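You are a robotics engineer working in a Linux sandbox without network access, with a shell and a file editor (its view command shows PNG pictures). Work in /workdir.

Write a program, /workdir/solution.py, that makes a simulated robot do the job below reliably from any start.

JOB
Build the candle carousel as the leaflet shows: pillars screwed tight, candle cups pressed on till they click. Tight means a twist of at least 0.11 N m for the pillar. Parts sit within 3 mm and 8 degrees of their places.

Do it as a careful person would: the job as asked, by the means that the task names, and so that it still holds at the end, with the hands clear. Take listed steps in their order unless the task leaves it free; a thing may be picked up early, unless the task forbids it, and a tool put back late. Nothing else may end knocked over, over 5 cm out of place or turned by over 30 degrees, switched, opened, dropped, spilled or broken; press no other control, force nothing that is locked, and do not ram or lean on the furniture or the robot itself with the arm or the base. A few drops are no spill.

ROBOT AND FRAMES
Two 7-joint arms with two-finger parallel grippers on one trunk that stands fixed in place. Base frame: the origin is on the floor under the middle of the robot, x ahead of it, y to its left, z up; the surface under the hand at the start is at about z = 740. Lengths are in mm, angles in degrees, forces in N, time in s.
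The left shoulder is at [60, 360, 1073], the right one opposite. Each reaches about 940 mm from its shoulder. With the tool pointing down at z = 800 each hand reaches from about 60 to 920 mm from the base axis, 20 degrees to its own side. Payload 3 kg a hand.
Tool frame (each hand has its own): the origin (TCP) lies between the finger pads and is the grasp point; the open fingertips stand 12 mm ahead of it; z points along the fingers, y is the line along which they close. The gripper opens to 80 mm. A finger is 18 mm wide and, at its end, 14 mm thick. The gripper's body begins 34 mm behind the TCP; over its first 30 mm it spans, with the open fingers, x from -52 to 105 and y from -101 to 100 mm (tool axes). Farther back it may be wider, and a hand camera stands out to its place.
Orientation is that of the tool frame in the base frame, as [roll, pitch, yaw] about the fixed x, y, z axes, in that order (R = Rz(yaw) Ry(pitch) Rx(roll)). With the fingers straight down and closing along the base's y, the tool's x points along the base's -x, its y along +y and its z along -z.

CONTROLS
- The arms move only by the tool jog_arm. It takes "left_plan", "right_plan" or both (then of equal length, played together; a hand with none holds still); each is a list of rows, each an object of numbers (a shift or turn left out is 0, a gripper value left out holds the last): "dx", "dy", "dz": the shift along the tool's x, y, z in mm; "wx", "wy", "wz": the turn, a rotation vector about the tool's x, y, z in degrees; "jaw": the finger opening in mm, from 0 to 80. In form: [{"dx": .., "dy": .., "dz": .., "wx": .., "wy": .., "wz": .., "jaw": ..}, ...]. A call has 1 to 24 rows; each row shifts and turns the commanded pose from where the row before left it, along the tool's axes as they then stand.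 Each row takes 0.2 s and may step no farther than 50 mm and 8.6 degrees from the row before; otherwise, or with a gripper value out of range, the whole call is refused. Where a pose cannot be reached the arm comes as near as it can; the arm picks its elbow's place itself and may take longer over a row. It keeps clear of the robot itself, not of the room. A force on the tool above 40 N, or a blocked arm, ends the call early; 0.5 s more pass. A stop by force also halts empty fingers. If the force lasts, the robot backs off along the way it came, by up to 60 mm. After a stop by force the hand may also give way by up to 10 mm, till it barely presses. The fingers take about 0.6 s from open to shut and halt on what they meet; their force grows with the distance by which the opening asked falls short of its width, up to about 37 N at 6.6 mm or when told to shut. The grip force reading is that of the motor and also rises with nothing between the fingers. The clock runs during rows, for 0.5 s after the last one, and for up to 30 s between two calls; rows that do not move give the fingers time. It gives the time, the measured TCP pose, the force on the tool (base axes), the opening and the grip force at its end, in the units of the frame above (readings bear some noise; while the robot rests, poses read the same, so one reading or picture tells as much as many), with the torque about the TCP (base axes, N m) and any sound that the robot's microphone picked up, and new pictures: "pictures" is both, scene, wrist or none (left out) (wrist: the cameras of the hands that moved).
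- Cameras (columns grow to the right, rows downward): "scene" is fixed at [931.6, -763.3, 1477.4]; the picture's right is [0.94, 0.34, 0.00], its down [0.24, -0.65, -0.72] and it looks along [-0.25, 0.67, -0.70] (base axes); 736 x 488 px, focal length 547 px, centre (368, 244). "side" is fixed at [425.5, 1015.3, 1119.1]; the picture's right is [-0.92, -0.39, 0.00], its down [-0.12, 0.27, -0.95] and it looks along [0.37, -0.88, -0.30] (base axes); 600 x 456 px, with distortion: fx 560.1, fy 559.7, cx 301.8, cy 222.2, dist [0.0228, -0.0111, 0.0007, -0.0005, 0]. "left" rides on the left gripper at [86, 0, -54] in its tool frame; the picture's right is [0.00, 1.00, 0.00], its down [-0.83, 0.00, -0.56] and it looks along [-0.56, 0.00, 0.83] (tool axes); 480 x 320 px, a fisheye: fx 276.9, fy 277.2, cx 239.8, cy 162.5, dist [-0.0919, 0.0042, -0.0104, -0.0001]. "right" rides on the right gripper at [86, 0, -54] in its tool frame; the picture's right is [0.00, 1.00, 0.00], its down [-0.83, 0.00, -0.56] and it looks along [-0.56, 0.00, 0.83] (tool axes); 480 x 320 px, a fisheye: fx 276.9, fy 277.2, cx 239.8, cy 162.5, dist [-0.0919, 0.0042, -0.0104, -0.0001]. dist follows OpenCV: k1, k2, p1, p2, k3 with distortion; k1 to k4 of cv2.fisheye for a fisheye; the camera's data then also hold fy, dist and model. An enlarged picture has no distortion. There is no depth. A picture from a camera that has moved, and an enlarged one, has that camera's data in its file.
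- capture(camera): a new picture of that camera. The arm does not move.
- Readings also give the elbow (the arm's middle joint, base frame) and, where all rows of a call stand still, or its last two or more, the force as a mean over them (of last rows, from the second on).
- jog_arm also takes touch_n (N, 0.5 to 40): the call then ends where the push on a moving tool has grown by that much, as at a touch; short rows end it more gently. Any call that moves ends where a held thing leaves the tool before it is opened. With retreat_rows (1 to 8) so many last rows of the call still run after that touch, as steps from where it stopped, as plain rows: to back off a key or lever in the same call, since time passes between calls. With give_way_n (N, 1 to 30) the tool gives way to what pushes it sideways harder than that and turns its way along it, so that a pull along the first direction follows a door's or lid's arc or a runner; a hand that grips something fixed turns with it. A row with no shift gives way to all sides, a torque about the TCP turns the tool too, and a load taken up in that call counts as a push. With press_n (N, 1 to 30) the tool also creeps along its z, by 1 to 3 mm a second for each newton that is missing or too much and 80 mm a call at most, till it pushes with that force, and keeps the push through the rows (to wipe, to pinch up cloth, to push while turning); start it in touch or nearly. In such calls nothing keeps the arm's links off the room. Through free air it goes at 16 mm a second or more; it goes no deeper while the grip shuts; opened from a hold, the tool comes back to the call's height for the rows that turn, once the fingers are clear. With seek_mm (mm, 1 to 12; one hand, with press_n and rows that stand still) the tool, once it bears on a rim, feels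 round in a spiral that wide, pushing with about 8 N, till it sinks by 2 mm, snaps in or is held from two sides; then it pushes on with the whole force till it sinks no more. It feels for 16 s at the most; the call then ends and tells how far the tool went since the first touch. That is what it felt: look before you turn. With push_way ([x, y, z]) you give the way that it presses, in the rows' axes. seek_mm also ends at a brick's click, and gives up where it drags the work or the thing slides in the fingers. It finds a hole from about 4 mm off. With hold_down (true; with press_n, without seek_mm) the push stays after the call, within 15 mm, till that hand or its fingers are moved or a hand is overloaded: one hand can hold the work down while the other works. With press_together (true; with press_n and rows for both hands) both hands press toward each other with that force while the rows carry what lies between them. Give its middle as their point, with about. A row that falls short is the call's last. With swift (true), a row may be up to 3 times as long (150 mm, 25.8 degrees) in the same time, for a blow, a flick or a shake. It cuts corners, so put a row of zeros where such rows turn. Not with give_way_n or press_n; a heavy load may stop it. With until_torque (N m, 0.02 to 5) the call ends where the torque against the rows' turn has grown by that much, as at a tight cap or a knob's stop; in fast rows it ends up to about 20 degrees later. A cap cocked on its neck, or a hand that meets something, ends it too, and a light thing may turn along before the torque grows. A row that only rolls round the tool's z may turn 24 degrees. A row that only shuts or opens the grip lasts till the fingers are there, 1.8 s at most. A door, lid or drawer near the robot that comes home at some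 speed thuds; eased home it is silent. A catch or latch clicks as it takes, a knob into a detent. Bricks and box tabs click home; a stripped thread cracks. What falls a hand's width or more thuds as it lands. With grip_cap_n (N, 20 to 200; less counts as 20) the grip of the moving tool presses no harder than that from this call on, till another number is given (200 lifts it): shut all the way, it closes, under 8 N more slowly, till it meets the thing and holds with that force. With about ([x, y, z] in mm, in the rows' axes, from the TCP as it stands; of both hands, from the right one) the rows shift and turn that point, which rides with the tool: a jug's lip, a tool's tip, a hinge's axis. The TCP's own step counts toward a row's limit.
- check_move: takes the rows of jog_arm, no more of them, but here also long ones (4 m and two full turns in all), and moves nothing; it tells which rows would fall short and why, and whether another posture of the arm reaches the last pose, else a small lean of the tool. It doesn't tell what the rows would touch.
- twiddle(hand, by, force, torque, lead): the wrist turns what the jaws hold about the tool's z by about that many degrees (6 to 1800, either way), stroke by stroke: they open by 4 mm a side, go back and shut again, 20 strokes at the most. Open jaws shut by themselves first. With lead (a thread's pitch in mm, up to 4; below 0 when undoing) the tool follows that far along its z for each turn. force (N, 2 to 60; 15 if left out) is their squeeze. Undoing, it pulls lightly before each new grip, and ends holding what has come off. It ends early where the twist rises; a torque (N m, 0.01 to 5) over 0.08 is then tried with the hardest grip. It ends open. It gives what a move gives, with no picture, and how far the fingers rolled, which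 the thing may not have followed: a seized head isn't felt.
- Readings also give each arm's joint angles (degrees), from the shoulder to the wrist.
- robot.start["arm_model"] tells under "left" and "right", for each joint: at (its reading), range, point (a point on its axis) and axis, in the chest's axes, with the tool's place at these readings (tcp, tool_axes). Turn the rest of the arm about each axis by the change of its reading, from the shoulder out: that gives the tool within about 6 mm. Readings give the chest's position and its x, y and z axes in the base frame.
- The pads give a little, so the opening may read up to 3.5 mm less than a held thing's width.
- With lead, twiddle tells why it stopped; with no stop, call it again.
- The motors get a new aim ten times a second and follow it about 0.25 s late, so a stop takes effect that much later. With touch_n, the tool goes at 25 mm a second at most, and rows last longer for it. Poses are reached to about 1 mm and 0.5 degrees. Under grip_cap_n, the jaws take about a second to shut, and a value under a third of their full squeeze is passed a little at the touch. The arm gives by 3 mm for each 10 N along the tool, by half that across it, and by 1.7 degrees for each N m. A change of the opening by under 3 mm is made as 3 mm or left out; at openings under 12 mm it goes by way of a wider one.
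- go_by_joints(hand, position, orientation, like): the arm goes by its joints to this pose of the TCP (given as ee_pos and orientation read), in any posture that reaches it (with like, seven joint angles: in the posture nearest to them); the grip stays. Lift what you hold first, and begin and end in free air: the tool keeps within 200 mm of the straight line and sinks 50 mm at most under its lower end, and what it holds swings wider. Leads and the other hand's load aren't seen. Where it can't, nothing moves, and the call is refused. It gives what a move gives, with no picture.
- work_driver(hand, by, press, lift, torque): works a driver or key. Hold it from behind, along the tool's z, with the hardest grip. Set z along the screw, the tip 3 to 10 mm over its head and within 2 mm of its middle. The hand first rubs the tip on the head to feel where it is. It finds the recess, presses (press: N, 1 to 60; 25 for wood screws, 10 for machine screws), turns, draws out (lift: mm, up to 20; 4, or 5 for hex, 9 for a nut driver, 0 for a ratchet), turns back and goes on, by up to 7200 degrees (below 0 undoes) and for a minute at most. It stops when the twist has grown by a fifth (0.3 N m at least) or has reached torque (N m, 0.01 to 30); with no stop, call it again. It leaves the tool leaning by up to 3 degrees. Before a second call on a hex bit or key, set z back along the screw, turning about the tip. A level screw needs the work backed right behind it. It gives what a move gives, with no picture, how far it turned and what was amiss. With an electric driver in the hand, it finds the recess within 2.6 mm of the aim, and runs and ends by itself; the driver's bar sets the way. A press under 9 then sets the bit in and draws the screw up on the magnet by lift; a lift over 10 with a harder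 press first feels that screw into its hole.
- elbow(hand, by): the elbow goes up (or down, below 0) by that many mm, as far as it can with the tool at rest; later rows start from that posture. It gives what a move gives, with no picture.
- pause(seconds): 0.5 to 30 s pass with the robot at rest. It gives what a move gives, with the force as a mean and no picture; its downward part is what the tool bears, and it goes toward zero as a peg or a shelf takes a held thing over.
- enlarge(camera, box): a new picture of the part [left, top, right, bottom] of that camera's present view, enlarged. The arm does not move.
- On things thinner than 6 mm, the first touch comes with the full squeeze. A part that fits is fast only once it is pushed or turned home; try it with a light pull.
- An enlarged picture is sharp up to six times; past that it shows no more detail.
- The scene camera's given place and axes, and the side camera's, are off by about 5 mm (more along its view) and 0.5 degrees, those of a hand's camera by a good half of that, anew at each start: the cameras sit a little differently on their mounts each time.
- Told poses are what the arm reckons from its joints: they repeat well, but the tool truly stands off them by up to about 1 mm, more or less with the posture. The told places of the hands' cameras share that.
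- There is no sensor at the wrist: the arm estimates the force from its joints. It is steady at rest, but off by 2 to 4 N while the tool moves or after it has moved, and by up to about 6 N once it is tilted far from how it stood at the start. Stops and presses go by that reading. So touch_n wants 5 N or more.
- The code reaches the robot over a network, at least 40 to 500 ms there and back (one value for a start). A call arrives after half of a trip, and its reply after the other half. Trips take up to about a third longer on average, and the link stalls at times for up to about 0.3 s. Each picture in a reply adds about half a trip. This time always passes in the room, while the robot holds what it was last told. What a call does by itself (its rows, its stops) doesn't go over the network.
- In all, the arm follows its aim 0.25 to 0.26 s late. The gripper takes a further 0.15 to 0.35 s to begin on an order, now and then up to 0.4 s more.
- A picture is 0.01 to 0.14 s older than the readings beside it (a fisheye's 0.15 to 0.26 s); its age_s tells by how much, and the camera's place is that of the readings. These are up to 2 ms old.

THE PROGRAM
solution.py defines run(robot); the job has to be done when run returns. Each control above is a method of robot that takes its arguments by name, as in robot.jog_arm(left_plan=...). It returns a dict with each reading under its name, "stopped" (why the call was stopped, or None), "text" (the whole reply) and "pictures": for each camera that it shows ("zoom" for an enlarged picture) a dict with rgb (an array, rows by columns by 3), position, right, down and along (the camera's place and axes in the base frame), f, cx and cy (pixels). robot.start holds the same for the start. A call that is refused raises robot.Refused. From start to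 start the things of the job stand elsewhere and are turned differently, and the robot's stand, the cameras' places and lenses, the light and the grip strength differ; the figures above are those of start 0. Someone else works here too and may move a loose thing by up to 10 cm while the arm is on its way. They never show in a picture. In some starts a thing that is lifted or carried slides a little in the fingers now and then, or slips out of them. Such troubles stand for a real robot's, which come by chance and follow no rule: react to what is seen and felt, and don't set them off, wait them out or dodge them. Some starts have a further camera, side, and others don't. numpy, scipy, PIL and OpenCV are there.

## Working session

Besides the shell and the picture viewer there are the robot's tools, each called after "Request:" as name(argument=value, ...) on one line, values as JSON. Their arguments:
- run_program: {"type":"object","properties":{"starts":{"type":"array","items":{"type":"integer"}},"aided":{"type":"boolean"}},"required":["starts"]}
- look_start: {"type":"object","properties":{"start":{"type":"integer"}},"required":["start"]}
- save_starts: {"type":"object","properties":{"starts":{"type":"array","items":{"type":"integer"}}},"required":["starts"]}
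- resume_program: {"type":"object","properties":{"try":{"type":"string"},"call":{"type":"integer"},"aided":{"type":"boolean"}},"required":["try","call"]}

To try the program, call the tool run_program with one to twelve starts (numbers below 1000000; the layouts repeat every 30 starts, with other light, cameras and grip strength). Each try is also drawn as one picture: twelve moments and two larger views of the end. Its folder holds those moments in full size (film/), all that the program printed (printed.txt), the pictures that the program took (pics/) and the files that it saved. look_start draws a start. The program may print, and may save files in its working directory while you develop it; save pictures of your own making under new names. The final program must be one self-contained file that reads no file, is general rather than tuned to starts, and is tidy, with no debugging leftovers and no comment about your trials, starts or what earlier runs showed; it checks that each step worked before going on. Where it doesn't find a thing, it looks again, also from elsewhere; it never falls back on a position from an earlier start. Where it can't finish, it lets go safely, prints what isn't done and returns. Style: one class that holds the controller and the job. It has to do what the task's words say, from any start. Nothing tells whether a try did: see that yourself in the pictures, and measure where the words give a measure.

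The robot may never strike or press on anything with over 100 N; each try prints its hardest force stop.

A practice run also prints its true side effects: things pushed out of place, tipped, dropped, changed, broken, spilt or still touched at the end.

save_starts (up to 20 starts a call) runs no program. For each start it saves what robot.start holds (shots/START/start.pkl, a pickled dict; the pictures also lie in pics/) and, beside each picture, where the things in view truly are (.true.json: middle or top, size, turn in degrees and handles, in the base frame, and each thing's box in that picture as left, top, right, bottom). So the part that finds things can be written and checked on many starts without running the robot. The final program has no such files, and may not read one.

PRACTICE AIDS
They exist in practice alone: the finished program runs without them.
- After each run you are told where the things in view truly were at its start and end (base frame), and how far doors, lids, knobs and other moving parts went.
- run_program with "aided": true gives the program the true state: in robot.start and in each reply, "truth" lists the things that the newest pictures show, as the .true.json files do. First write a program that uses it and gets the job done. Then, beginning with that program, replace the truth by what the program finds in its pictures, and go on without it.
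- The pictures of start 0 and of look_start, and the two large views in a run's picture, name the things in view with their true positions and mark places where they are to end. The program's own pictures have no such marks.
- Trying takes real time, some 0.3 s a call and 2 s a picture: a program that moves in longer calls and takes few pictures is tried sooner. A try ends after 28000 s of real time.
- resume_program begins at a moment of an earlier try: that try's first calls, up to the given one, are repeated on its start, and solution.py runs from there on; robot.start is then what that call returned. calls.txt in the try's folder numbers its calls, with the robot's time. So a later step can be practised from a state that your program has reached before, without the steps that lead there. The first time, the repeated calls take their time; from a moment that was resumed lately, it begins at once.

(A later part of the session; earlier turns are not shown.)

Request:
run_program(starts=[300,301,302,303,304,305,306,307,308,309,310,311])

```text
start 300: the program ran to its end; ended at 1751 s after 667 calls; force stops 0; side effects: none; picture: runs/039_start300/film.png
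truly, at the start (base frame, mm): carousel base middle [673.0, -16.0, 761.0], turned 176.0 degrees; carousel platter middle [708.0, 209.0, 825.0], turned 103.0 degrees; dog figure middle [706.0, -363.0, 763.0], turned 32.0 degrees; doghouse figure middle [859.0, -418.0, 762.0], turned 158.0 degrees; fir tree figure middle [706.0, -300.0, 766.0], turned -66.0 degrees; crossbeam middle [650.0, 417.0, 746.0], turned -113.0 degrees; fan wheel middle [837.0, 426.0, 765.0], turned -32.0 degrees; red candle middle [787.0, -199.0, 786.0], turned -94.0 degrees; red candle middle [785.0, -241.0, 786.0], turned -94.0 degrees; red candle middle [782.0, -282.0, 786.0], turned -94.0 degrees; red candle middle [779.0, -324.0, 786.0], turned -94.0 degrees; pillar middle [776.0, -372.0, 819.0], turned -4.0 degrees; pillar middle [773.0, -422.0, 819.0], turned -4.0 degrees; candle cup middle [697.0, -230.0, 754.0], turned 150.0 degrees; candle cup middle [620.0, -188.0, 754.0], turned 42.0 degrees; candle cup middle [579.0, -253.0, 754.0], turned 61.0 degrees
truly, at the end (base frame, mm): carousel base middle [660.0, -31.0, 761.0], turned 159.0 degrees; carousel platter middle [661.0, -30.0, 849.0], turned 99.0 degrees; dog figure middle [651.0, -63.0, 793.0], turned -21.0 degrees; doghouse figure middle [695.0, -25.0, 792.0], turned -21.0 degrees; fir tree figure middle [639.0, -4.0, 796.0], turned -162.0 degrees; crossbeam middle [661.0, -31.0, 891.0], turned -21.0 degrees; fan wheel middle [660.0, -31.0, 943.0], turned -81.0 degrees; red candle middle [696.0, -111.0, 810.0], turned -48.0 degrees; red candle middle [741.0, 5.0, 810.0], turned 9.0 degrees; red candle middle [625.0, 50.0, 810.0], turned -172.0 degrees; red candle middle [579.0, -66.0, 810.0], turned -96.0 degrees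; pillar middle [725.0, -56.0, 832.0], turned -18.0 degrees; pillar middle [595.0, -5.0, 832.0], turned 24.0 degrees; candle cup middle [695.0, -111.0, 774.0], turned -65.0 degrees; candle cup middle [625.0, 50.0, 774.0], turned -44.0 degrees; candle cup middle [741.0, 4.0, 774.0], turned -16.0 degrees
Looking again, because the cup is no longer where it was.
Looking again, because the right hand was stopped on its way: stopped in row 5 (right hand): the held thing left the tool; the commanded pose is now the measured one.
Looking again, because the left hand was stopped on its way: stopped in row 6 (left hand): the held thing left the tool; the commanded pose is now the measured one.
The carousel is built.

start 301: the program ran to its end; ended at 2274 s after 720 calls; force stops 0; side effects: none; picture: runs/039_start301/film.png
truly, at the start (base frame, mm): carousel base middle [790.0, 4.0, 761.0], turned -95.0 degrees; carousel platter middle [689.0, 190.0, 825.0], turned -90.0 degrees; dog figure middle [623.0, -60.0, 763.0], turned 1.0 degrees; doghouse figure middle [670.0, -357.0, 762.0], turned 108.0 degrees; fir tree figure middle [779.0, -467.0, 766.0], turned 161.0 degrees; crossbeam middle [615.0, 252.0, 746.0], turned -90.0 degrees; fan wheel middle [821.0, 369.0, 765.0], turned -9.0 degrees; red candle middle [829.0, -163.0, 786.0], turned -93.0 degrees; red candle middle [827.0, -205.0, 786.0], turned -93.0 degrees; red candle middle [825.0, -247.0, 786.0], turned -93.0 degrees; red candle middle [823.0, -289.0, 786.0], turned -93.0 degrees; pillar middle [820.0, -337.0, 819.0], turned -3.0 degrees; pillar middle [818.0, -387.0, 819.0], turned -3.0 degrees; candle cup middle [628.0, 44.0, 754.0], turned -145.0 degrees; candle cup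 middle [922.0, -233.0, 754.0], turned 150.0 degrees; candle cup middle [641.0, -455.0, 754.0], turned -16.0 degrees
truly, at the end (base frame, mm): carousel base middle [681.0, -85.0, 761.0], turned -174.0 degrees; carousel platter middle [681.0, -84.0, 849.0], turned -110.0 degrees; dog figure middle [689.0, -117.0, 793.0], turned 10.0 degrees; doghouse figure middle [707.0, -62.0, 792.0], turned -170.0 degrees; fir tree figure middle [650.0, -73.0, 796.0], turned 82.0 degrees; crossbeam middle [682.0, -84.0, 891.0], turned -174.0 degrees; fan wheel middle [682.0, -85.0, 943.0], turned -51.0 degrees; red candle middle [750.0, -140.0, 810.0], turned -39.0 degrees; red candle middle [613.0, -29.0, 810.0], turned 126.0 degrees; red candle middle [626.0, -153.0, 810.0], turned -84.0 degrees; red candle middle [737.0, -17.0, 810.0], turned 155.0 degrees; pillar middle [751.0, -77.0, 832.0], turned 8.0 degrees; pillar middle [612.0, -92.0, 832.0], turned 22.0 degrees; candle cup middle [736.0, -16.0, 774.0], turned 177.0 degrees; candle cup middle [626.0, -153.0, 774.0], turned -147.0 degrees; candle cup middle [750.0, -140.0, 774.0], turned -135.0 degrees
Looking again, because the right hand was stopped on its way: stopped in row 9 (right hand): the held thing left the tool; the commanded pose is now the measured one.
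Looking again, because the fingers missed the beam.
Looking again, because the left hand does not reach its goal.
Looking again, because the left hand does not reach its goal.
The carousel is built.

start 302: the program ran to its end; ended at 1558 s after 610 calls; force stops 0; side effects: none; picture: runs/039_start302/film.png
truly, at the start (base frame, mm): carousel base middle [760.0, 82.0, 761.0], turned 179.0 degrees; carousel platter middle [628.0, 297.0, 825.0], turned -57.0 degrees; dog figure middle [820.0, -154.0, 763.0], turned -148.0 degrees; doghouse figure middle [633.0, -151.0, 762.0], turned 141.0 degrees; fir tree figure middle [606.0, -273.0, 766.0], turned -24.0 degrees; crossbeam middle [658.0, 494.0, 746.0], turned -53.0 degrees; fan wheel middle [845.0, 345.0, 765.0], turned -169.0 degrees; red candle middle [758.0, -84.0, 786.0], turned -92.0 degrees; red candle middle [756.0, -126.0, 786.0], turned -92.0 degrees; red candle middle [754.0, -168.0, 786.0], turned -92.0 degrees; red candle middle [753.0, -210.0, 786.0], turned -92.0 degrees; pillar middle [751.0, -258.0, 819.0], turned -2.0 degrees; pillar middle [749.0, -308.0, 819.0], turned -2.0 degrees; candle cup middle [671.0, -207.0, 754.0], turned 168.0 degrees; candle cup middle [649.0, -398.0, 754.0], turned 14.0 degrees; candle cup middle [672.0, -309.0, 754.0], turned -112.0 degrees
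truly, at the end (base frame, mm): carousel base middle [653.0, 27.0, 761.0], turned -166.0 degrees; carousel platter middle [653.0, 27.0, 849.0], turned 17.0 degrees; dog figure middle [665.0, -4.0, 793.0], turned 16.0 degrees; doghouse figure middle [676.0, 52.0, 792.0], turned -164.0 degrees; fir tree figure middle [620.0, 35.0, 796.0], turned -113.0 degrees; crossbeam middle [653.0, 27.0, 891.0], turned 13.0 degrees; fan wheel middle [652.0, 28.0, 943.0], turned 167.0 degrees; red candle middle [699.0, 102.0, 810.0], turned -77.0 degrees; red candle middle [579.0, 72.0, 810.0], turned 163.0 degrees; red candle middle [608.0, -48.0, 810.0], turned -77.0 degrees; red candle middle [728.0, -19.0, 810.0], turned -17.0 degrees; pillar middle [721.0, 43.0, 832.0], turned 14.0 degrees; pillar middle [585.0, 10.0, 832.0], turned 34.0 degrees; candle cup middle [699.0, 102.0, 774.0], turned 77.0 degrees; candle cup middle [728.0, -19.0, 774.0], turned 56.0 degrees; candle cup middle [578.0, 73.0, 774.0], turned 119.0 degrees
Looking again, because the left hand was stopped on its way: stopped in row 5 (left hand): the held thing left the tool; the commanded pose is now the measured one.
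The carousel is built.

start 303: the program ran to its end; ended at 1371 s after 568 calls; force stops 0; side effects: none; picture: runs/039_start303/film.png
truly, at the start (base frame, mm): carousel base middle [737.0, 87.0, 761.0], turned -88.0 degrees; carousel platter middle [652.0, 346.0, 825.0], turned 18.0 degrees; dog figure middle [668.0, -257.0, 763.0], turned -21.0 degrees; doghouse figure middle [912.0, -233.0, 762.0], turned -167.0 degrees; fir tree figure middle [678.0, -186.0, 766.0], turned 17.0 degrees; crossbeam middle [651.0, 572.0, 746.0], turned 96.0 degrees; fan wheel middle [849.0, 314.0, 765.0], turned -82.0 degrees; red candle middle [795.0, -111.0, 786.0], turned -89.0 degrees; red candle middle [796.0, -153.0, 786.0], turned -89.0 degrees; red candle middle [796.0, -195.0, 786.0], turned -89.0 degrees; red candle middle [797.0, -237.0, 786.0], turned -89.0 degrees; pillar middle [798.0, -285.0, 819.0], turned 1.0 degrees; pillar middle [799.0, -335.0, 819.0], turned 1.0 degrees; candle cup middle [594.0, -77.0, 754.0], turned 11.0 degrees; candle cup middle [585.0, 185.0, 754.0], turned -167.0 degrees; candle cup middle [676.0, -97.0, 754.0], turned -66.0 degrees
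truly, at the end (base frame, mm): carousel base middle [676.0, 46.0, 761.0], turned -177.0 degrees; carousel platter middle [675.0, 46.0, 849.0], turned 5.0 degrees; dog figure middle [681.0, 13.0, 793.0], turned 6.0 degrees; doghouse figure middle [703.0, 66.0, 792.0], turned -174.0 degrees; fir tree figure middle [644.0, 60.0, 796.0], turned -70.0 degrees; crossbeam middle [676.0, 46.0, 891.0], turned -177.0 degrees; fan wheel middle [675.0, 46.0, 943.0], turned -99.0 degrees; red candle middle [616.0, -19.0, 810.0], turned -87.0 degrees; red candle middle [740.0, -13.0, 810.0], turned -27.0 degrees; red candle middle [735.0, 111.0, 810.0], turned -102.0 degrees; red candle middle [611.0, 105.0, 810.0], turned 153.0 degrees; pillar middle [746.0, 49.0, 832.0], turned -12.0 degrees; pillar middle [606.0, 43.0, 832.0], turned 33.0 degrees; candle cup middle [611.0, 105.0, 774.0], turned -75.0 degrees; candle cup middle [735.0, 111.0, 774.0], turned -148.0 degrees; candle cup middle [741.0, -13.0, 774.0], turned 12.0 degrees
Looking again, because no way was found to bring the house to its place.
The carousel is built.

start 304: the program ran to its end; ended at 1353 s after 532 calls; force stops 0; side effects: none; picture: runs/039_start304/film.png
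truly, at the start (base frame, mm): carousel base middle [731.0, -112.0, 761.0], turned -99.0 degrees; carousel platter middle [739.0, 101.0, 825.0], turned -104.0 degrees; dog figure middle [587.0, -285.0, 763.0], turned -75.0 degrees; doghouse figure middle [669.0, -287.0, 762.0], turned 150.0 degrees; fir tree figure middle [674.0, -544.0, 766.0], turned 154.0 degrees; crossbeam middle [648.0, 268.0, 746.0], turned 113.0 degrees; fan wheel middle [799.0, 290.0, 765.0], turned -85.0 degrees; red candle middle [777.0, -327.0, 786.0], turned -89.0 degrees; red candle middle [778.0, -369.0, 786.0], turned -89.0 degrees; red candle middle [779.0, -411.0, 786.0], turned -89.0 degrees; red candle middle [780.0, -453.0, 786.0], turned -89.0 degrees; pillar middle [781.0, -501.0, 819.0], turned 1.0 degrees; pillar middle [782.0, -551.0, 819.0], turned 1.0 degrees; candle cup middle [891.0, -410.0, 754.0], turned 25.0 degrees; candle cup middle [603.0, -596.0, 754.0], turned 127.0 degrees; candle cup middle [700.0, -376.0, 754.0], turned 156.0 degrees
truly, at the end (base frame, mm): carousel base middle [661.0, -75.0, 761.0], turned -172.0 degrees; carousel platter middle [661.0, -76.0, 849.0], turned 65.0 degrees; dog figure middle [656.0, -42.0, 793.0], turned -174.0 degrees; doghouse figure middle [633.0, -95.0, 792.0], turned -178.0 degrees; fir tree figure middle [692.0, -90.0, 796.0], turned -112.0 degrees; crossbeam middle [662.0, -76.0, 891.0], turned -172.0 degrees; fan wheel middle [661.0, -76.0, 943.0], turned -115.0 degrees; red candle middle [714.0, -5.0, 810.0], turned -82.0 degrees; red candle middle [591.0, -23.0, 810.0], turned 158.0 degrees; red candle middle [608.0, -146.0, 810.0], turned -82.0 degrees; red candle middle [731.0, -128.0, 810.0], turned 8.0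 degrees; pillar middle [730.0, -65.0, 832.0], turned 12.0 degrees; pillar middle [592.0, -85.0, 832.0], turned 42.0 degrees; candle cup middle [608.0, -145.0, 774.0], turned 110.0 degrees; candle cup middle [731.0, -128.0, 774.0], turned -178.0 degrees; candle cup middle [714.0, -5.0, 774.0], turned -149.0 degrees
The carousel is built.

start 305: the program ran to its end; ended at 1347 s after 555 calls; force stops 0; side effects: none; picture: runs/039_start305/film.png
truly, at the start (base frame, mm): carousel base middle [774.0, -19.0, 761.0], turned -92.0 degrees; carousel platter middle [631.0, 201.0, 825.0], turned -100.0 degrees; dog figure middle [579.0, 89.0, 763.0], turned 102.0 degrees; doghouse figure middle [804.0, -493.0, 762.0], turned -56.0 degrees; fir tree figure middle [874.0, -285.0, 766.0], turned -13.0 degrees; crossbeam middle [630.0, 368.0, 746.0], turned 119.0 degrees; fan wheel middle [820.0, 280.0, 765.0], turned 119.0 degrees; red candle middle [789.0, -178.0, 786.0], turned -90.0 degrees; red candle middle [789.0, -220.0, 786.0], turned -90.0 degrees; red candle middle [789.0, -262.0, 786.0], turned -90.0 degrees; red candle middle [789.0, -304.0, 786.0], turned -90.0 degrees; pillar middle [789.0, -352.0, 819.0], turned 0.0 degrees; pillar middle [789.0, -402.0, 819.0], turned 0.0 degrees; candle cup middle [586.0, -200.0, 754.0], turned 120.0 degrees; candle cup middle [604.0, -319.0, 754.0], turned 150.0 degrees; candle cup middle [695.0, -323.0, 754.0], turned 60.0 degrees
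truly, at the end (base frame, mm): carousel base middle [659.0, -39.0, 761.0], turned -178.0 degrees; carousel platter middle [659.0, -39.0, 849.0], turned 66.0 degrees; dog figure middle [653.0, -5.0, 793.0], turned -175.0 degrees; doghouse figure middle [631.0, -59.0, 792.0], turned 6.0 degrees; fir tree figure middle [689.0, -53.0, 796.0], turned -23.0 degrees; crossbeam middle [658.0, -39.0, 891.0], turned -178.0 degrees; fan wheel middle [659.0, -39.0, 943.0], turned 80.0 degrees; red candle middle [599.0, -103.0, 810.0], turned -86.0 degrees; red candle middle [723.0, -98.0, 810.0], turned -27.0 degrees; red candle middle [594.0, 21.0, 810.0], turned 153.0 degrees; red candle middle [718.0, 26.0, 810.0], turned -61.0 degrees; pillar middle [729.0, -36.0, 832.0], turned 11.0 degrees; pillar middle [589.0, -42.0, 832.0], turned 37.0 degrees; candle cup middle [718.0, 26.0, 774.0], turned 138.0 degrees; candle cup middle [594.0, 21.0, 774.0], turned -16.0 degrees; candle cup middle [723.0, -98.0, 774.0], turned 60.0 degrees
The carousel is built.

start 306: the program ran to its end; ended at 1701 s after 433 calls; force stops 0; side effects: carousel dog is still touched; picture: runs/039_start306/film.png
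truly, at the start (base frame, mm): carousel base middle [776.0, -111.0, 761.0], turned 86.0 degrees; carousel platter middle [622.0, 143.0, 825.0], turned -13.0 degrees; dog figure middle [890.0, -276.0, 763.0], turned -140.0 degrees; doghouse figure middle [651.0, -541.0, 762.0], turned -76.0 degrees; fir tree figure middle [906.0, -495.0, 766.0], turned -20.0 degrees; crossbeam middle [633.0, 329.0, 746.0], turned 97.0 degrees; fan wheel middle [888.0, 304.0, 765.0], turned -127.0 degrees; red candle middle [783.0, -272.0, 786.0], turned -88.0 degrees; red candle middle [785.0, -314.0, 786.0], turned -88.0 degrees; red candle middle [786.0, -356.0, 786.0], turned -88.0 degrees; red candle middle [788.0, -398.0, 786.0], turned -88.0 degrees; pillar middle [790.0, -446.0, 819.0], turned 2.0 degrees; pillar middle [791.0, -496.0, 819.0], turned 2.0 degrees; candle cup middle [665.0, -472.0, 754.0], turned -103.0 degrees; candle cup middle [658.0, -299.0, 754.0], turned 113.0 degrees; candle cup middle [675.0, -417.0, 754.0], turned -134.0 degrees
truly, at the end (base frame, mm): carousel base middle [657.0, -46.0, 761.0], turned 1.0 degrees; carousel platter middle [657.0, -46.0, 849.0], turned -5.0 degrees; dog figure middle [437.0, -534.0, 1076.0], turned -178.0 degrees; doghouse figure middle [688.0, -32.0, 792.0], turned -5.0 degrees; fir tree figure middle [629.0, -26.0, 796.0], turned -72.0 degrees; crossbeam middle [633.0, 329.0, 746.0], turned 97.0 degrees; fan wheel middle [888.0, 304.0, 765.0], turned -127.0 degrees; red candle middle [783.0, -272.0, 786.0], turned -88.0 degrees; red candle middle [785.0, -314.0, 786.0], turned -88.0 degrees; red candle middle [786.0, -356.0, 786.0], turned -88.0 degrees; red candle middle [788.0, -398.0, 786.0], turned -88.0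 degrees; pillar middle [727.0, -45.0, 832.0], turned 0.0 degrees; pillar middle [587.0, -47.0, 832.0], turned 46.0 degrees; candle cup middle [665.0, -472.0, 754.0], turned -103.0 degrees; candle cup middle [658.0, -299.0, 754.0], turned 113.0 degrees; candle cup middle [675.0, -417.0, 754.0], turned -134.0 degrees
Looking again, because the dog is not to be seen.
Looking again, because the dog is not to be seen.
Looking again, because the dog does not look as it should.
Looking again, because no way was found to bring the dog to its place.
Looking again, because the dog is not to be seen.
Looking again, because the dog is not to be seen.
Looking again, because the dog does not look as it should.
Not done: place a dog, place a cup, place a cup, place a cup, place a cup, place a beam, place a fan.

start 307: the program ran to its end; ended at 1532 s after 582 calls; force stops 0; side effects: none; picture: runs/039_start307/film.png
truly, at the start (base frame, mm): carousel base middle [783.0, 49.0, 761.0], turned 2.0 degrees; carousel platter middle [591.0, 177.0, 825.0], turned -6.0 degrees; dog figure middle [892.0, -99.0, 763.0], turned -102.0 degrees; doghouse figure middle [629.0, -97.0, 762.0], turned 152.0 degrees; fir tree figure middle [610.0, -368.0, 766.0], turned -10.0 degrees; crossbeam middle [714.0, 353.0, 746.0], turned 66.0 degrees; fan wheel middle [919.0, 315.0, 765.0], turned 135.0 degrees; red candle middle [788.0, -122.0, 786.0], turned -88.0 degrees; red candle middle [790.0, -164.0, 786.0], turned -88.0 degrees; red candle middle [791.0, -206.0, 786.0], turned -88.0 degrees; red candle middle [793.0, -248.0, 786.0], turned -88.0 degrees; pillar middle [795.0, -296.0, 819.0], turned 2.0 degrees; pillar middle [797.0, -346.0, 819.0], turned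 2.0 degrees; candle cup middle [656.0, -202.0, 754.0], turned 51.0 degrees; candle cup middle [609.0, 8.0, 754.0], turned 31.0 degrees; candle cup middle [629.0, -421.0, 754.0], turned 123.0 degrees
truly, at the end (base frame, mm): carousel base middle [663.0, -19.0, 761.0], turned 10.0 degrees; carousel platter middle [663.0, -19.0, 849.0], turned 10.0 degrees; dog figure middle [671.0, -52.0, 793.0], turned 9.0 degrees; doghouse figure middle [689.0, 2.0, 792.0], turned -173.0 degrees; fir tree figure middle [631.0, -8.0, 796.0], turned -105.0 degrees; crossbeam middle [663.0, -19.0, 891.0], turned -170.0 degrees; fan wheel middle [664.0, -19.0, 943.0], turned 68.0 degrees; red candle middle [713.0, 53.0, 810.0], turned -95.0 degrees; red candle middle [735.0, -69.0, 810.0], turned -19.0 degrees; red candle middle [591.0, 31.0, 810.0], turned 165.0 degrees; red candle middle [613.0, -91.0, 810.0], turned -65.0 degrees; pillar middle [732.0, -7.0, 832.0], turned 16.0 degrees; pillar middle [594.0, -32.0, 832.0], turned 28.0 degrees; candle cup middle [713.0, 53.0, 774.0], turned -18.0 degrees; candle cup middle [613.0, -91.0, 774.0], turned -18.0 degrees; candle cup middle [735.0, -69.0, 774.0], turned 153.0 degrees
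Looking again, because the left hand was stopped on its way: stopped in row 7 (left hand): the held thing left the tool; the commanded pose is now the measured one.
The carousel is built.

start 308: the program ran to its end; ended at 1342 s after 542 calls; force stops 0; side effects: none; picture: runs/039_start308/film.png
truly, at the start (base frame, mm): carousel base middle [774.0, 17.0, 761.0], turned -97.0 degrees; carousel platter middle [852.0, 212.0, 825.0], turned -2.0 degrees; dog figure middle [891.0, -254.0, 763.0], turned 67.0 degrees; doghouse figure middle [619.0, -128.0, 762.0], turned -47.0 degrees; fir tree figure middle [612.0, -316.0, 766.0], turned -167.0 degrees; crossbeam middle [626.0, 481.0, 746.0], turned -107.0 degrees; fan wheel middle [789.0, 382.0, 765.0], turned 0.0 degrees; red candle middle [802.0, -160.0, 786.0], turned -92.0 degrees; red candle middle [800.0, -201.0, 786.0], turned -92.0 degrees; red candle middle [799.0, -243.0, 786.0], turned -92.0 degrees; red candle middle [797.0, -285.0, 786.0], turned -92.0 degrees; pillar middle [796.0, -333.0, 819.0], turned -2.0 degrees; pillar middle [794.0, -383.0, 819.0], turned -2.0 degrees; candle cup middle [643.0, -183.0, 754.0], turned 75.0 degrees; candle cup middle [799.0, -467.0, 754.0], turned 139.0 degrees; candle cup middle [699.0, -165.0, 754.0], turned 45.0 degrees
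truly, at the end (base frame, mm): carousel base middle [662.0, 34.0, 761.0], turned 178.0 degrees; carousel platter middle [662.0, 35.0, 849.0], turned -6.0 degrees; dog figure middle [661.0, 1.0, 793.0], turned -5.0 degrees; doghouse figure middle [693.0, 48.0, 792.0], turned -5.0 degrees; fir tree figure middle [635.0, 55.0, 796.0], turned -142.0 degrees; crossbeam middle [662.0, 34.0, 891.0], turned -2.0 degrees; fan wheel middle [662.0, 34.0, 943.0], turned -35.0 degrees; red candle middle [726.0, 94.0, 810.0], turned -105.0 degrees; red candle middle [602.0, 99.0, 810.0], turned 153.0 degrees; red candle middle [599.0, -26.0, 810.0], turned -91.0 degrees; red candle middle [723.0, -30.0, 810.0], turned -31.0 degrees; pillar middle [732.0, 32.0, 832.0], turned -1.0 degrees; pillar middle [592.0, 36.0, 832.0], turned 48.0 degrees; candle cup middle [726.0, 95.0, 774.0], turned 30.0 degrees; candle cup middle [723.0, -29.0, 774.0], turned -133.0 degrees; candle cup middle [602.0, 98.0, 774.0], turned 44.0 degrees
The carousel is built.

start 309: the program ran to its end; ended at 1509 s after 543 calls; force stops 0; side effects: none; picture: runs/039_start309/film.png
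truly, at the start (base frame, mm): carousel base middle [708.0, -8.0, 761.0], turned -91.0 degrees; carousel platter middle [767.0, 181.0, 825.0], turned -2.0 degrees; dog figure middle [563.0, 129.0, 763.0], turned 152.0 degrees; doghouse figure middle [634.0, -290.0, 762.0], turned -11.0 degrees; fir tree figure middle [883.0, -288.0, 766.0], turned 71.0 degrees; crossbeam middle [627.0, 372.0, 746.0], turned 108.0 degrees; fan wheel middle [898.0, 426.0, 765.0], turned 129.0 degrees; red candle middle [794.0, -185.0, 786.0], turned -91.0 degrees; red candle middle [793.0, -227.0, 786.0], turned -91.0 degrees; red candle middle [792.0, -269.0, 786.0], turned -91.0 degrees; red candle middle [791.0, -311.0, 786.0], turned -91.0 degrees; pillar middle [790.0, -359.0, 819.0], turned -1.0 degrees; pillar middle [789.0, -409.0, 819.0], turned -1.0 degrees; candle cup middle [567.0, -219.0, 754.0], turned 155.0 degrees; candle cup middle [623.0, -166.0, 754.0], turned -174.0 degrees; candle cup middle [615.0, -390.0, 754.0], turned 111.0 degrees
truly, at the end (base frame, mm): carousel base middle [661.0, -40.0, 761.0], turned -170.0 degrees; carousel platter middle [661.0, -40.0, 849.0], turned -170.0 degrees; dog figure middle [652.0, -7.0, 793.0], turned -169.0 degrees; doghouse figure middle [635.0, -62.0, 792.0], turned -167.0 degrees; fir tree figure middle [692.0, -52.0, 796.0], turned 84.0 degrees; crossbeam middle [661.0, -40.0, 891.0], turned -170.0 degrees; fan wheel middle [661.0, -40.0, 943.0], turned 56.0 degrees; red candle middle [588.0, 11.0, 810.0], turned 162.0 degrees; red candle middle [611.0, -112.0, 810.0], turned -79.0 degrees; red candle middle [710.0, 33.0, 810.0], turned -79.0 degrees; red candle middle [733.0, -89.0, 810.0], turned -4.0 degrees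; pillar middle [729.0, -27.0, 832.0], turned 17.0 degrees; pillar middle [592.0, -52.0, 832.0], turned 25.0 degrees; candle cup middle [710.0, 33.0, 774.0], turned -179.0 degrees; candle cup middle [733.0, -89.0, 774.0], turned -104.0 degrees; candle cup middle [611.0, -112.0, 774.0], turned 78.0 degrees
Looking again, because the dog is no longer where it was.
The carousel is built.

start 310: the program ran to its end; ended at 2299 s after 570 calls; force stops 0; side effects: carousel dog is still touched; picture: runs/039_start310/film.png
truly, at the start (base frame, mm): carousel base middle [756.0, -41.0, 761.0], turned -91.0 degrees; carousel platter middle [824.0, 160.0, 825.0], turned -179.0 degrees; dog figure middle [651.0, -311.0, 763.0], turned -12.0 degrees; doghouse figure middle [671.0, 101.0, 762.0], turned 7.0 degrees; fir tree figure middle [581.0, -204.0, 766.0], turned 155.0 degrees; crossbeam middle [597.0, 333.0, 746.0], turned -91.0 degrees; fan wheel middle [750.0, 419.0, 765.0], turned 62.0 degrees; red candle middle [875.0, -262.0, 786.0], turned -99.0 degrees; red candle middle [869.0, -304.0, 786.0], turned -99.0 degrees; red candle middle [863.0, -346.0, 786.0], turned -99.0 degrees; red candle middle [856.0, -387.0, 786.0], turned -99.0 degrees; pillar middle [849.0, -434.0, 819.0], turned -9.0 degrees; pillar middle [842.0, -484.0, 819.0], turned -9.0 degrees; candle cup middle [726.0, -407.0, 754.0], turned -128.0 degrees; candle cup middle [760.0, -198.0, 754.0], turned 143.0 degrees; candle cup middle [618.0, -454.0, 754.0], turned -18.0 degrees
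truly, at the end (base frame, mm): carousel base middle [669.0, 11.0, 761.0], turned 135.0 degrees; carousel platter middle [670.0, 11.0, 849.0], turned -96.0 degrees; dog figure middle [438.0, -536.0, 1075.0], turned -178.0 degrees; doghouse figure middle [636.0, 14.0, 792.0], turned 144.0 degrees; fir tree figure middle [684.0, -20.0, 796.0], turned -89.0 degrees; crossbeam middle [618.0, -338.0, 746.0], turned -150.0 degrees; fan wheel middle [750.0, 419.0, 765.0], turned 62.0 degrees; red candle middle [875.0, -262.0, 786.0], turned -99.0 degrees; red candle middle [869.0, -304.0, 786.0], turned -99.0 degrees; red candle middle [863.0, -346.0, 786.0], turned -99.0 degrees; red candle middle [856.0, -387.0, 786.0], turned -99.0 degrees; pillar middle [719.0, -39.0, 832.0], turned 44.0 degrees; pillar middle [620.0, 61.0, 832.0], turned 30.0 degrees; candle cup middle [726.0, -407.0, 754.0], turned -128.0 degrees; candle cup middle [760.0, -198.0, 754.0], turned 143.0 degrees; candle cup middle [618.0, -454.0, 754.0], turned -18.0 degrees
Looking again, because the dog is not to be seen.
Looking again, because the left hand was stopped on its way: stopped in row 7 (left hand): the force on the tool changed by as much as was asked; the commanded pose now lies on the row's line, as far along as the tool got.
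Looking again, because the dog is no longer where it was.
Not done: place a dog, place a cup, place a cup, place a cup, place a cup, place a beam, place a fan.

start 311: the program ran to its end; ended at 2258 s after 822 calls; force stops 0; side effects: none; picture: runs/039_start311/film.png
truly, at the start (base frame, mm): carousel base middle [757.0, 4.0, 761.0], turned -86.0 degrees; carousel platter middle [618.0, 226.0, 825.0], turned -85.0 degrees; dog figure middle [652.0, -194.0, 763.0], turned 3.0 degrees; doghouse figure middle [584.0, -85.0, 762.0], turned 82.0 degrees; fir tree figure middle [933.0, -189.0, 766.0], turned 146.0 degrees; crossbeam middle [667.0, 401.0, 746.0], turned -149.0 degrees; fan wheel middle [782.0, 237.0, 765.0], turned 86.0 degrees; red candle middle [801.0, -169.0, 786.0], turned -88.0 degrees; red candle middle [802.0, -211.0, 786.0], turned -88.0 degrees; red candle middle [804.0, -253.0, 786.0], turned -88.0 degrees; red candle middle [806.0, -295.0, 786.0], turned -88.0 degrees; pillar middle [807.0, -343.0, 819.0], turned 2.0 degrees; pillar middle [809.0, -393.0, 819.0], turned 2.0 degrees; candle cup middle [568.0, 34.0, 754.0], turned -8.0 degrees; candle cup middle [689.0, -264.0, 754.0], turned 162.0 degrees; candle cup middle [724.0, -176.0, 754.0], turned -162.0 degrees
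truly, at the end (base frame, mm): carousel base middle [688.0, -44.0, 761.0], turned -171.0 degrees; carousel platter middle [688.0, -44.0, 849.0], turned -108.0 degrees; dog figure middle [697.0, -76.0, 793.0], turned 11.0 degrees; doghouse figure middle [713.0, -21.0, 792.0], turned -169.0 degrees; fir tree figure middle [655.0, -34.0, 796.0], turned -81.0 degrees; crossbeam middle [687.0, -44.0, 891.0], turned -171.0 degrees; fan wheel middle [688.0, -44.0, 943.0], turned 56.0 degrees; red candle middle [637.0, -115.0, 810.0], turned -78.0 degrees; red candle middle [759.0, -96.0, 810.0], turned -21.0 degrees; red candle middle [617.0, 8.0, 810.0], turned 162.0 degrees; red candle middle [739.0, 27.0, 810.0], turned 174.0 degrees; pillar middle [757.0, -33.0, 832.0], turned 14.0 degrees; pillar middle [619.0, -55.0, 832.0], turned 26.0 degrees; candle cup middle [740.0, 27.0, 774.0], turned -52.0 degrees; candle cup middle [759.0, -96.0, 774.0], turned 19.0 degrees; candle cup middle [636.0, -115.0, 774.0], turned -71.0 degrees
Looking again, because the left hand was stopped on its way: stopped in row 4 (left hand): the held thing left the tool; the commanded pose is now the measured one.
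Looking again, because the right hand was stopped on its way: stopped in row 10 (right hand): the held thing left the tool; the commanded pose is now the measured one.
Looking again, because the fallen cup cannot be taken up.
Looking again, because the fallen cup cannot be taken up.
Looking again, because the right hand was stopped on its way: stopped in row 4 (right hand): the held thing left the tool; the commanded pose is now the measured one.
The carousel is built.
```

View /workdir/runs/039_start306/film.png

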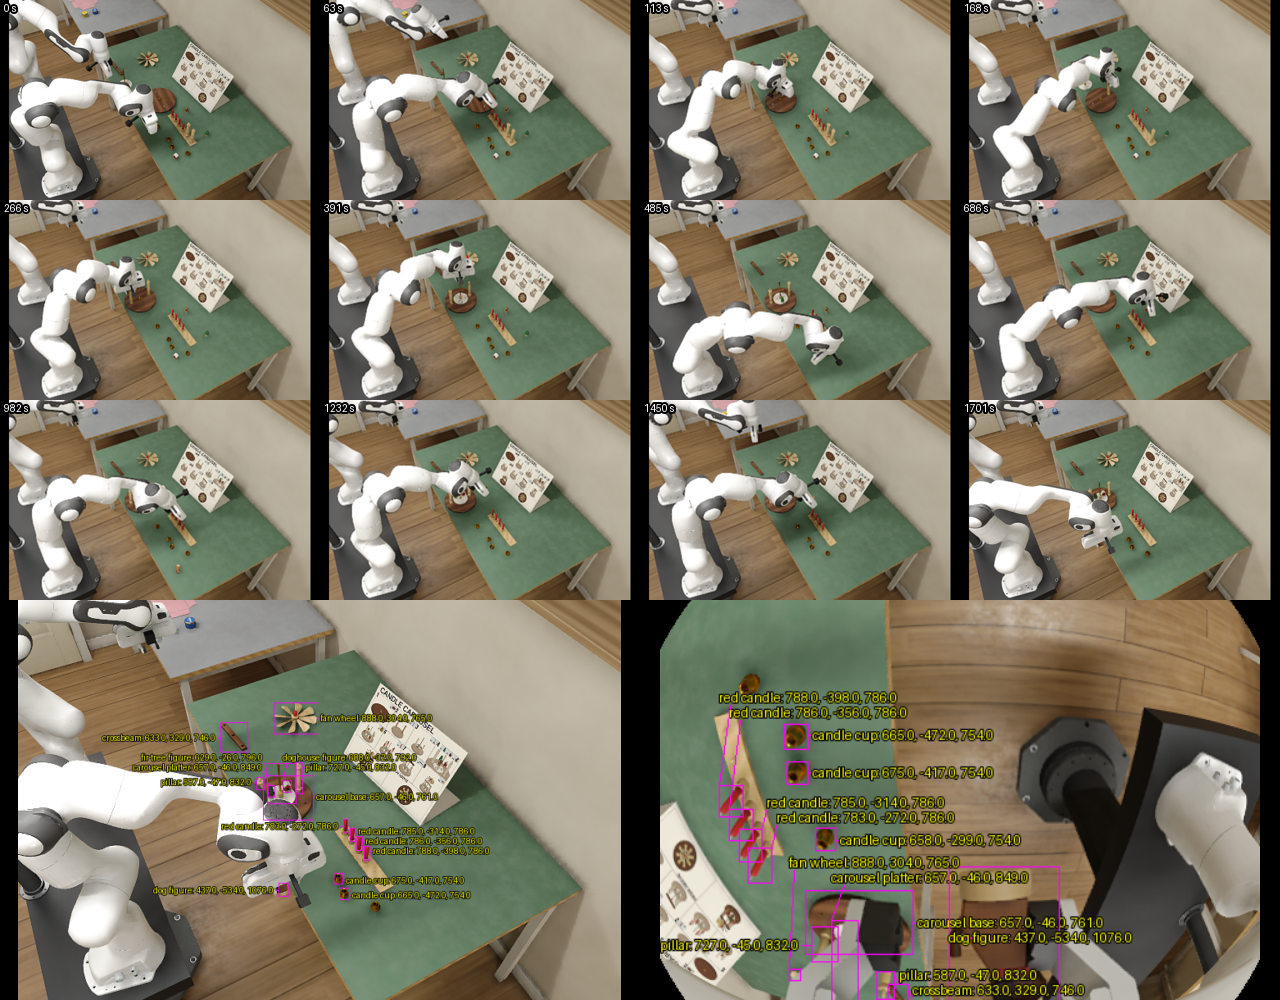

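```bash
cd /workdir; ls runs/039_start306 runs/039_start306/pics | head -150 | tr '\n' ' '; echo; cat cams.py; head -5 runs/039_start306/calls.txt
```

```text
runs/039_start306: calls.txt film film.png pics printed.txt solution.py  runs/039_start306/pics: 000_left.json 000_left.png 000_right.json 000_right.png 000_scene.json 000_scene.png 000_side.json 000_side.png 004_zoom.json 004_zoom.png 005_zoom.json 005_zoom.png 006_left.json 006_left.png 010_zoom.json 010_zoom.png 011_zoom.json 011_zoom.png 012_right.json 012_right.png 016_left.json 016_left.png 020_right.json 020_right.png 021_zoom.json 021_zoom.png 023_zoom.json 023_zoom.png 024_zoom.json 024_zoom.png 025_zoom.json 025_zoom.png 027_zoom.json 027_zoom.png 035_right.json 035_right.png 039_right.json 039_right.png 048_right.json 048_right.png 052_right.json 052_right.png 057_zoom.json 057_zoom.png 061_right.json 061_right.png 062_zoom.json 062_zoom.png 064_zoom.json 064_zoom.png 096_right.json 096_right.png 100_right.json 100_right.png 104_zoom.json 104_zoom.png 107_right.json 107_right.png 108_zoom.json 108_zoom.png 110_zoom.json 110_zoom.png 140_right.json 140_right.png 143_right.json 143_right.png 148_right.json 148_right.png 150_right.json 150_right.png 151_right.json 151_right.png 153_zoom.json 153_zoom.png 162_right.json 162_right.png 166_right.json 166_right.png 169_right.json 169_right.png 176_right.json 176_right.png 181_right.json 181_right.png 186_zoom.json 186_zoom.png 188_right.json 188_right.png 189_zoom.json 189_zoom.png 192_zoom.json 192_zoom.png 198_zoom.json 198_zoom.png 202_right.json 202_right.png 204_right.json 204_right.png 205_zoom.json 205_zoom.png 208_right.json 208_right.png 209_zoom.json 209_zoom.png 214_right.json 214_right.png 217_right.json 217_right.png 224_right.json 224_right.png 228_right.json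 228_right.png 232_zoom.json 232_zoom.png 235_right.json 235_right.png 236_zoom.json 236_zoom.png 238_zoom.json 238_zoom.png 244_zoom.json 244_zoom.png 248_right.json 248_right.png 251_right.json 251_right.png 252_zoom.json 252_zoom.png 254_right.json 254_right.png 255_zoom.json 255_zoom.png 263_left.json 263_left.png 267_left.json 267_left.png 272_left.json 272_left.png 279_right.json 279_right.png 282_zoom.json 
import json,sys,glob,os,numpy as np
lo,hi=int(sys.argv[2]),int(sys.argv[3]); out=[]
for f in sorted(glob.glob(f'runs/{sys.argv[1]}/pics/*.json')):
    n=os.path.basename(f)[:-5]
    if not lo<=int(n[:3])<=hi or n.startswith('000'): continue
    j=json.load(open(f)); a=np.array(j['along']); d=np.array(j['down']); x=-0.5617*a-0.8274*d; z=0.8274*a-0.5617*d
    t=np.array(j['position'])-86.2*x+54.3*z
    out.append('%s(%.0f %.0f %.0f a%.0f t%.0f)'%(n[:5],*t,np.degrees(np.arctan2(x[1],x[0])),np.degrees(np.arcsin(x[2]))))
print(' '.join(out))
1 4.8 s jog_arm
2 5.8 s jog_arm
3 6.1 s enlarge
4 6.7 s enlarge
5 7.4 s capture
```

```bash
cd /workdir; python3 cams.py 039_start306 248 440; cat mont.py; sed -n 245,340p runs/039_start306/calls.txt | awk '{printf "%s:%s:%s ", $1,$2,substr($4,1,3)}'
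```

```text
248_r(672 -73 842 a-95 t-36) 251_r(832 -258 866 a165 t-10) 252_z(832 -258 866 a165 t-10) 254_r(848 -316 866 a-135 t-10) 255_z(848 -316 866 a-135 t-10) 263_l(656 -46 968 a55 t0) 267_l(656 -45 912 a54 t0) 272_l(655 -45 967 a143 t-0) 279_r(892 -272 819 a-4 t20) 282_z(890 -272 764 a-6 t20) 284_z(890 -272 793 a-6 t20) 287_z(617 -571 790 a-165 t20) 294_r(574 -613 864 a-135 t-10) 298_r(619 -238 1099 a180 t0) 301_l(619 240 1101 a180 t-0) 304_r(719 -239 1049 a0 t34) 308_l(719 239 1051 a0 t34) 314_r(597 -610 864 a-150 t-10) 315_z(597 -610 864 a-150 t-10) 317_r(649 -640 864 a-90 t-10) 318_z(649 -640 864 a-90 t-10) 323_r(655 -580 811 a23 t25) 327_z(654 -578 786 a21 t25) 330_z(620 -608 782 a-135 t25) 337_r(620 -419 1100 a-180 t0) 339_l(620 420 1102 a180 t-1) 342_r(719 -418 1050 a0 t34) 345_l(720 420 1052 a-0 t34) 351_r(573 -636 865 a-150 t-10) 352_z(573 -635 865 a-150 t-10) 354_r(625 -665 865 a-90 t-10) 355_z(625 -665 865 a-90 t-10) 362_r(621 -612 810 a42 t50) 366_z(620 -611 785 a42 t50) 369_z(618 -623 789 a-135 t-36) 378_r(619 -329 1099 a-180 t-0) 382_l(619 331 1100 a-180 t-0) 385_r(719 -329 1050 a-0 t34) 388_l(719 330 1051 a0 t34) 392_l(619 240 1100 a-180 t-0) 395_r(618 -239 1099 a-180 t-0) 398_l(719 241 1051 a1 t34) 401_r(719 -239 1050 a0 t34) 407_r(581 250 865 a-165 t-10) 408_z(581 250 865 a-165 t-10) 410_r(624 208 866 a-105 t-10) 411_z(624 208 866 a-105 t-10) 417_r(619 -419 1099 a-180 t-0) 419_l(619 421 1101 a-180 t-0) 422_r(719 -419 1049 a0 t34) 425_l(719 421 1051 a0 t34) 426_z(719 -419 1049 a0 t34) 433_l(620 330 1101 a-180 t-0) 435_r(618 -329 1099 a-180 t-0) 438_l(719 331 1051 a0 t34)
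import sys, numpy as np
from PIL import Image, ImageDraw
out=sys.argv[1]; cols=int(sys.argv[2]); sc=float(sys.argv[3]); fs=sys.argv[4:]
ims=[Image.open(f).convert('RGB') for f in fs]
ims=[i.resize((int(i.width*sc),int(i.height*sc)),Image.LANCZOS) if sc!=1 else i for i in ims]
w=max(i.width for i in ims);h=max(i.height for i in ims)
rows=(len(ims)+cols-1)//cols
M=Image.new('RGB',(w*cols,h*rows))
for k,i in enumerate(ims):
    ImageDraw.Draw(i).text((3,3),'/'.join(fs[k].split('/')[-3:]).replace('/pics','').replace('.png',''),fill=(255,255,0))
    M.paste(i,(k%cols*w,k//cols*h))
M.save(out)
245:707.5:jog 246:709.1:jog 247:709.4:enl 248:711.8:jog 249:714.5:jog 250:715.7:jog 251:717.9:jog 252:722.8:jog 253:723.0:cap 254:729.4:jog 255:731.3:jog 256:736.9:jog 257:737.3:cap 258:744.3:jog 259:745.4:jog 260:745.7:cap 261:752.9:jog 262:755.3:jog 263:755.6:cap 264:763.0:jog 265:765.5:jog 266:765.8:cap 267:801.5:jog 268:803.1:jog 269:808.9:jog 270:811.3:jog 271:811.6:cap 272:832.9:enl 273:837.1:jog 274:837.3:cap 275:867.8:enl 276:871.6:jog 277:877.5:jog 278:881.4:jog 279:881.7:cap 280:886.5:jog 281:888.0:jog 282:890.0:jog 283:890.3:enl 284:897.4:jog 285:902.2:jog 286:902.5:enl 287:906.1:jog 288:908.5:jog 289:909.9:jog 290:912.2:jog 291:917.4:jog 292:917.6:cap 293:924.7:jog 294:925.0:cap 295:932.4:jog 296:935.4:jog 297:935.7:cap 298:942.8:jog 299:945.8:jog 300:946.1:cap 301:981.8:jog 302:982.8:jog 303:988.8:jog 304:990.0:jog 305:990.3:cap 306:1012.7:enl 307:1017.2:jog 308:1017.5:cap 309:1042.4:enl 310:1045.5:jog 311:1051.4:jog 312:1057.0:jog 313:1059.6:jog 314:1061.1:jog 315:1061.4:cap 316:1066.4:jog 317:1067.8:jog 318:1069.8:jog 319:1070.1:enl 320:1076.9:jog 321:1079.3:jog 322:1079.7:enl 323:1082.9:jog 324:1085.2:jog 325:1086.6:jog 326:1088.8:jog 327:1094.7:jog 328:1096.1:jog 329:1097.5:jog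 330:1097.8:cap 331:1104.8:jog 332:1105.9:jog 333:1107.3:jog 334:1107.5:cap 335:1114.3:jog 336:1116.9:jog 337:1117.3:cap 338:1124.4:jog 339:1127.2:jog 340:1127.5:cap 
```

```bash
cd /workdir; P=runs/039_start306/pics; python3 mont.py pics/m1.png 4 0.7 $P/252_zoom.png $P/279_right.png $P/282_zoom.png $P/284_zoom.png $P/287_zoom.png $P/294_right.png $P/314_right.png $P/315_zoom.png $P/318_zoom.png $P/323_right.png $P/327_zoom.png $P/330_zoom.png $P/351_right.png $P/352_zoom.png $P/362_right.png $P/366_zoom.png $P/369_zoom.png $P/378_right.png $P/385_right.png $P/407_right.png; python3 -c "
from PIL import Image; print(Image.open('pics/m1.png').size)"
```

```text
(1344, 1680)
```

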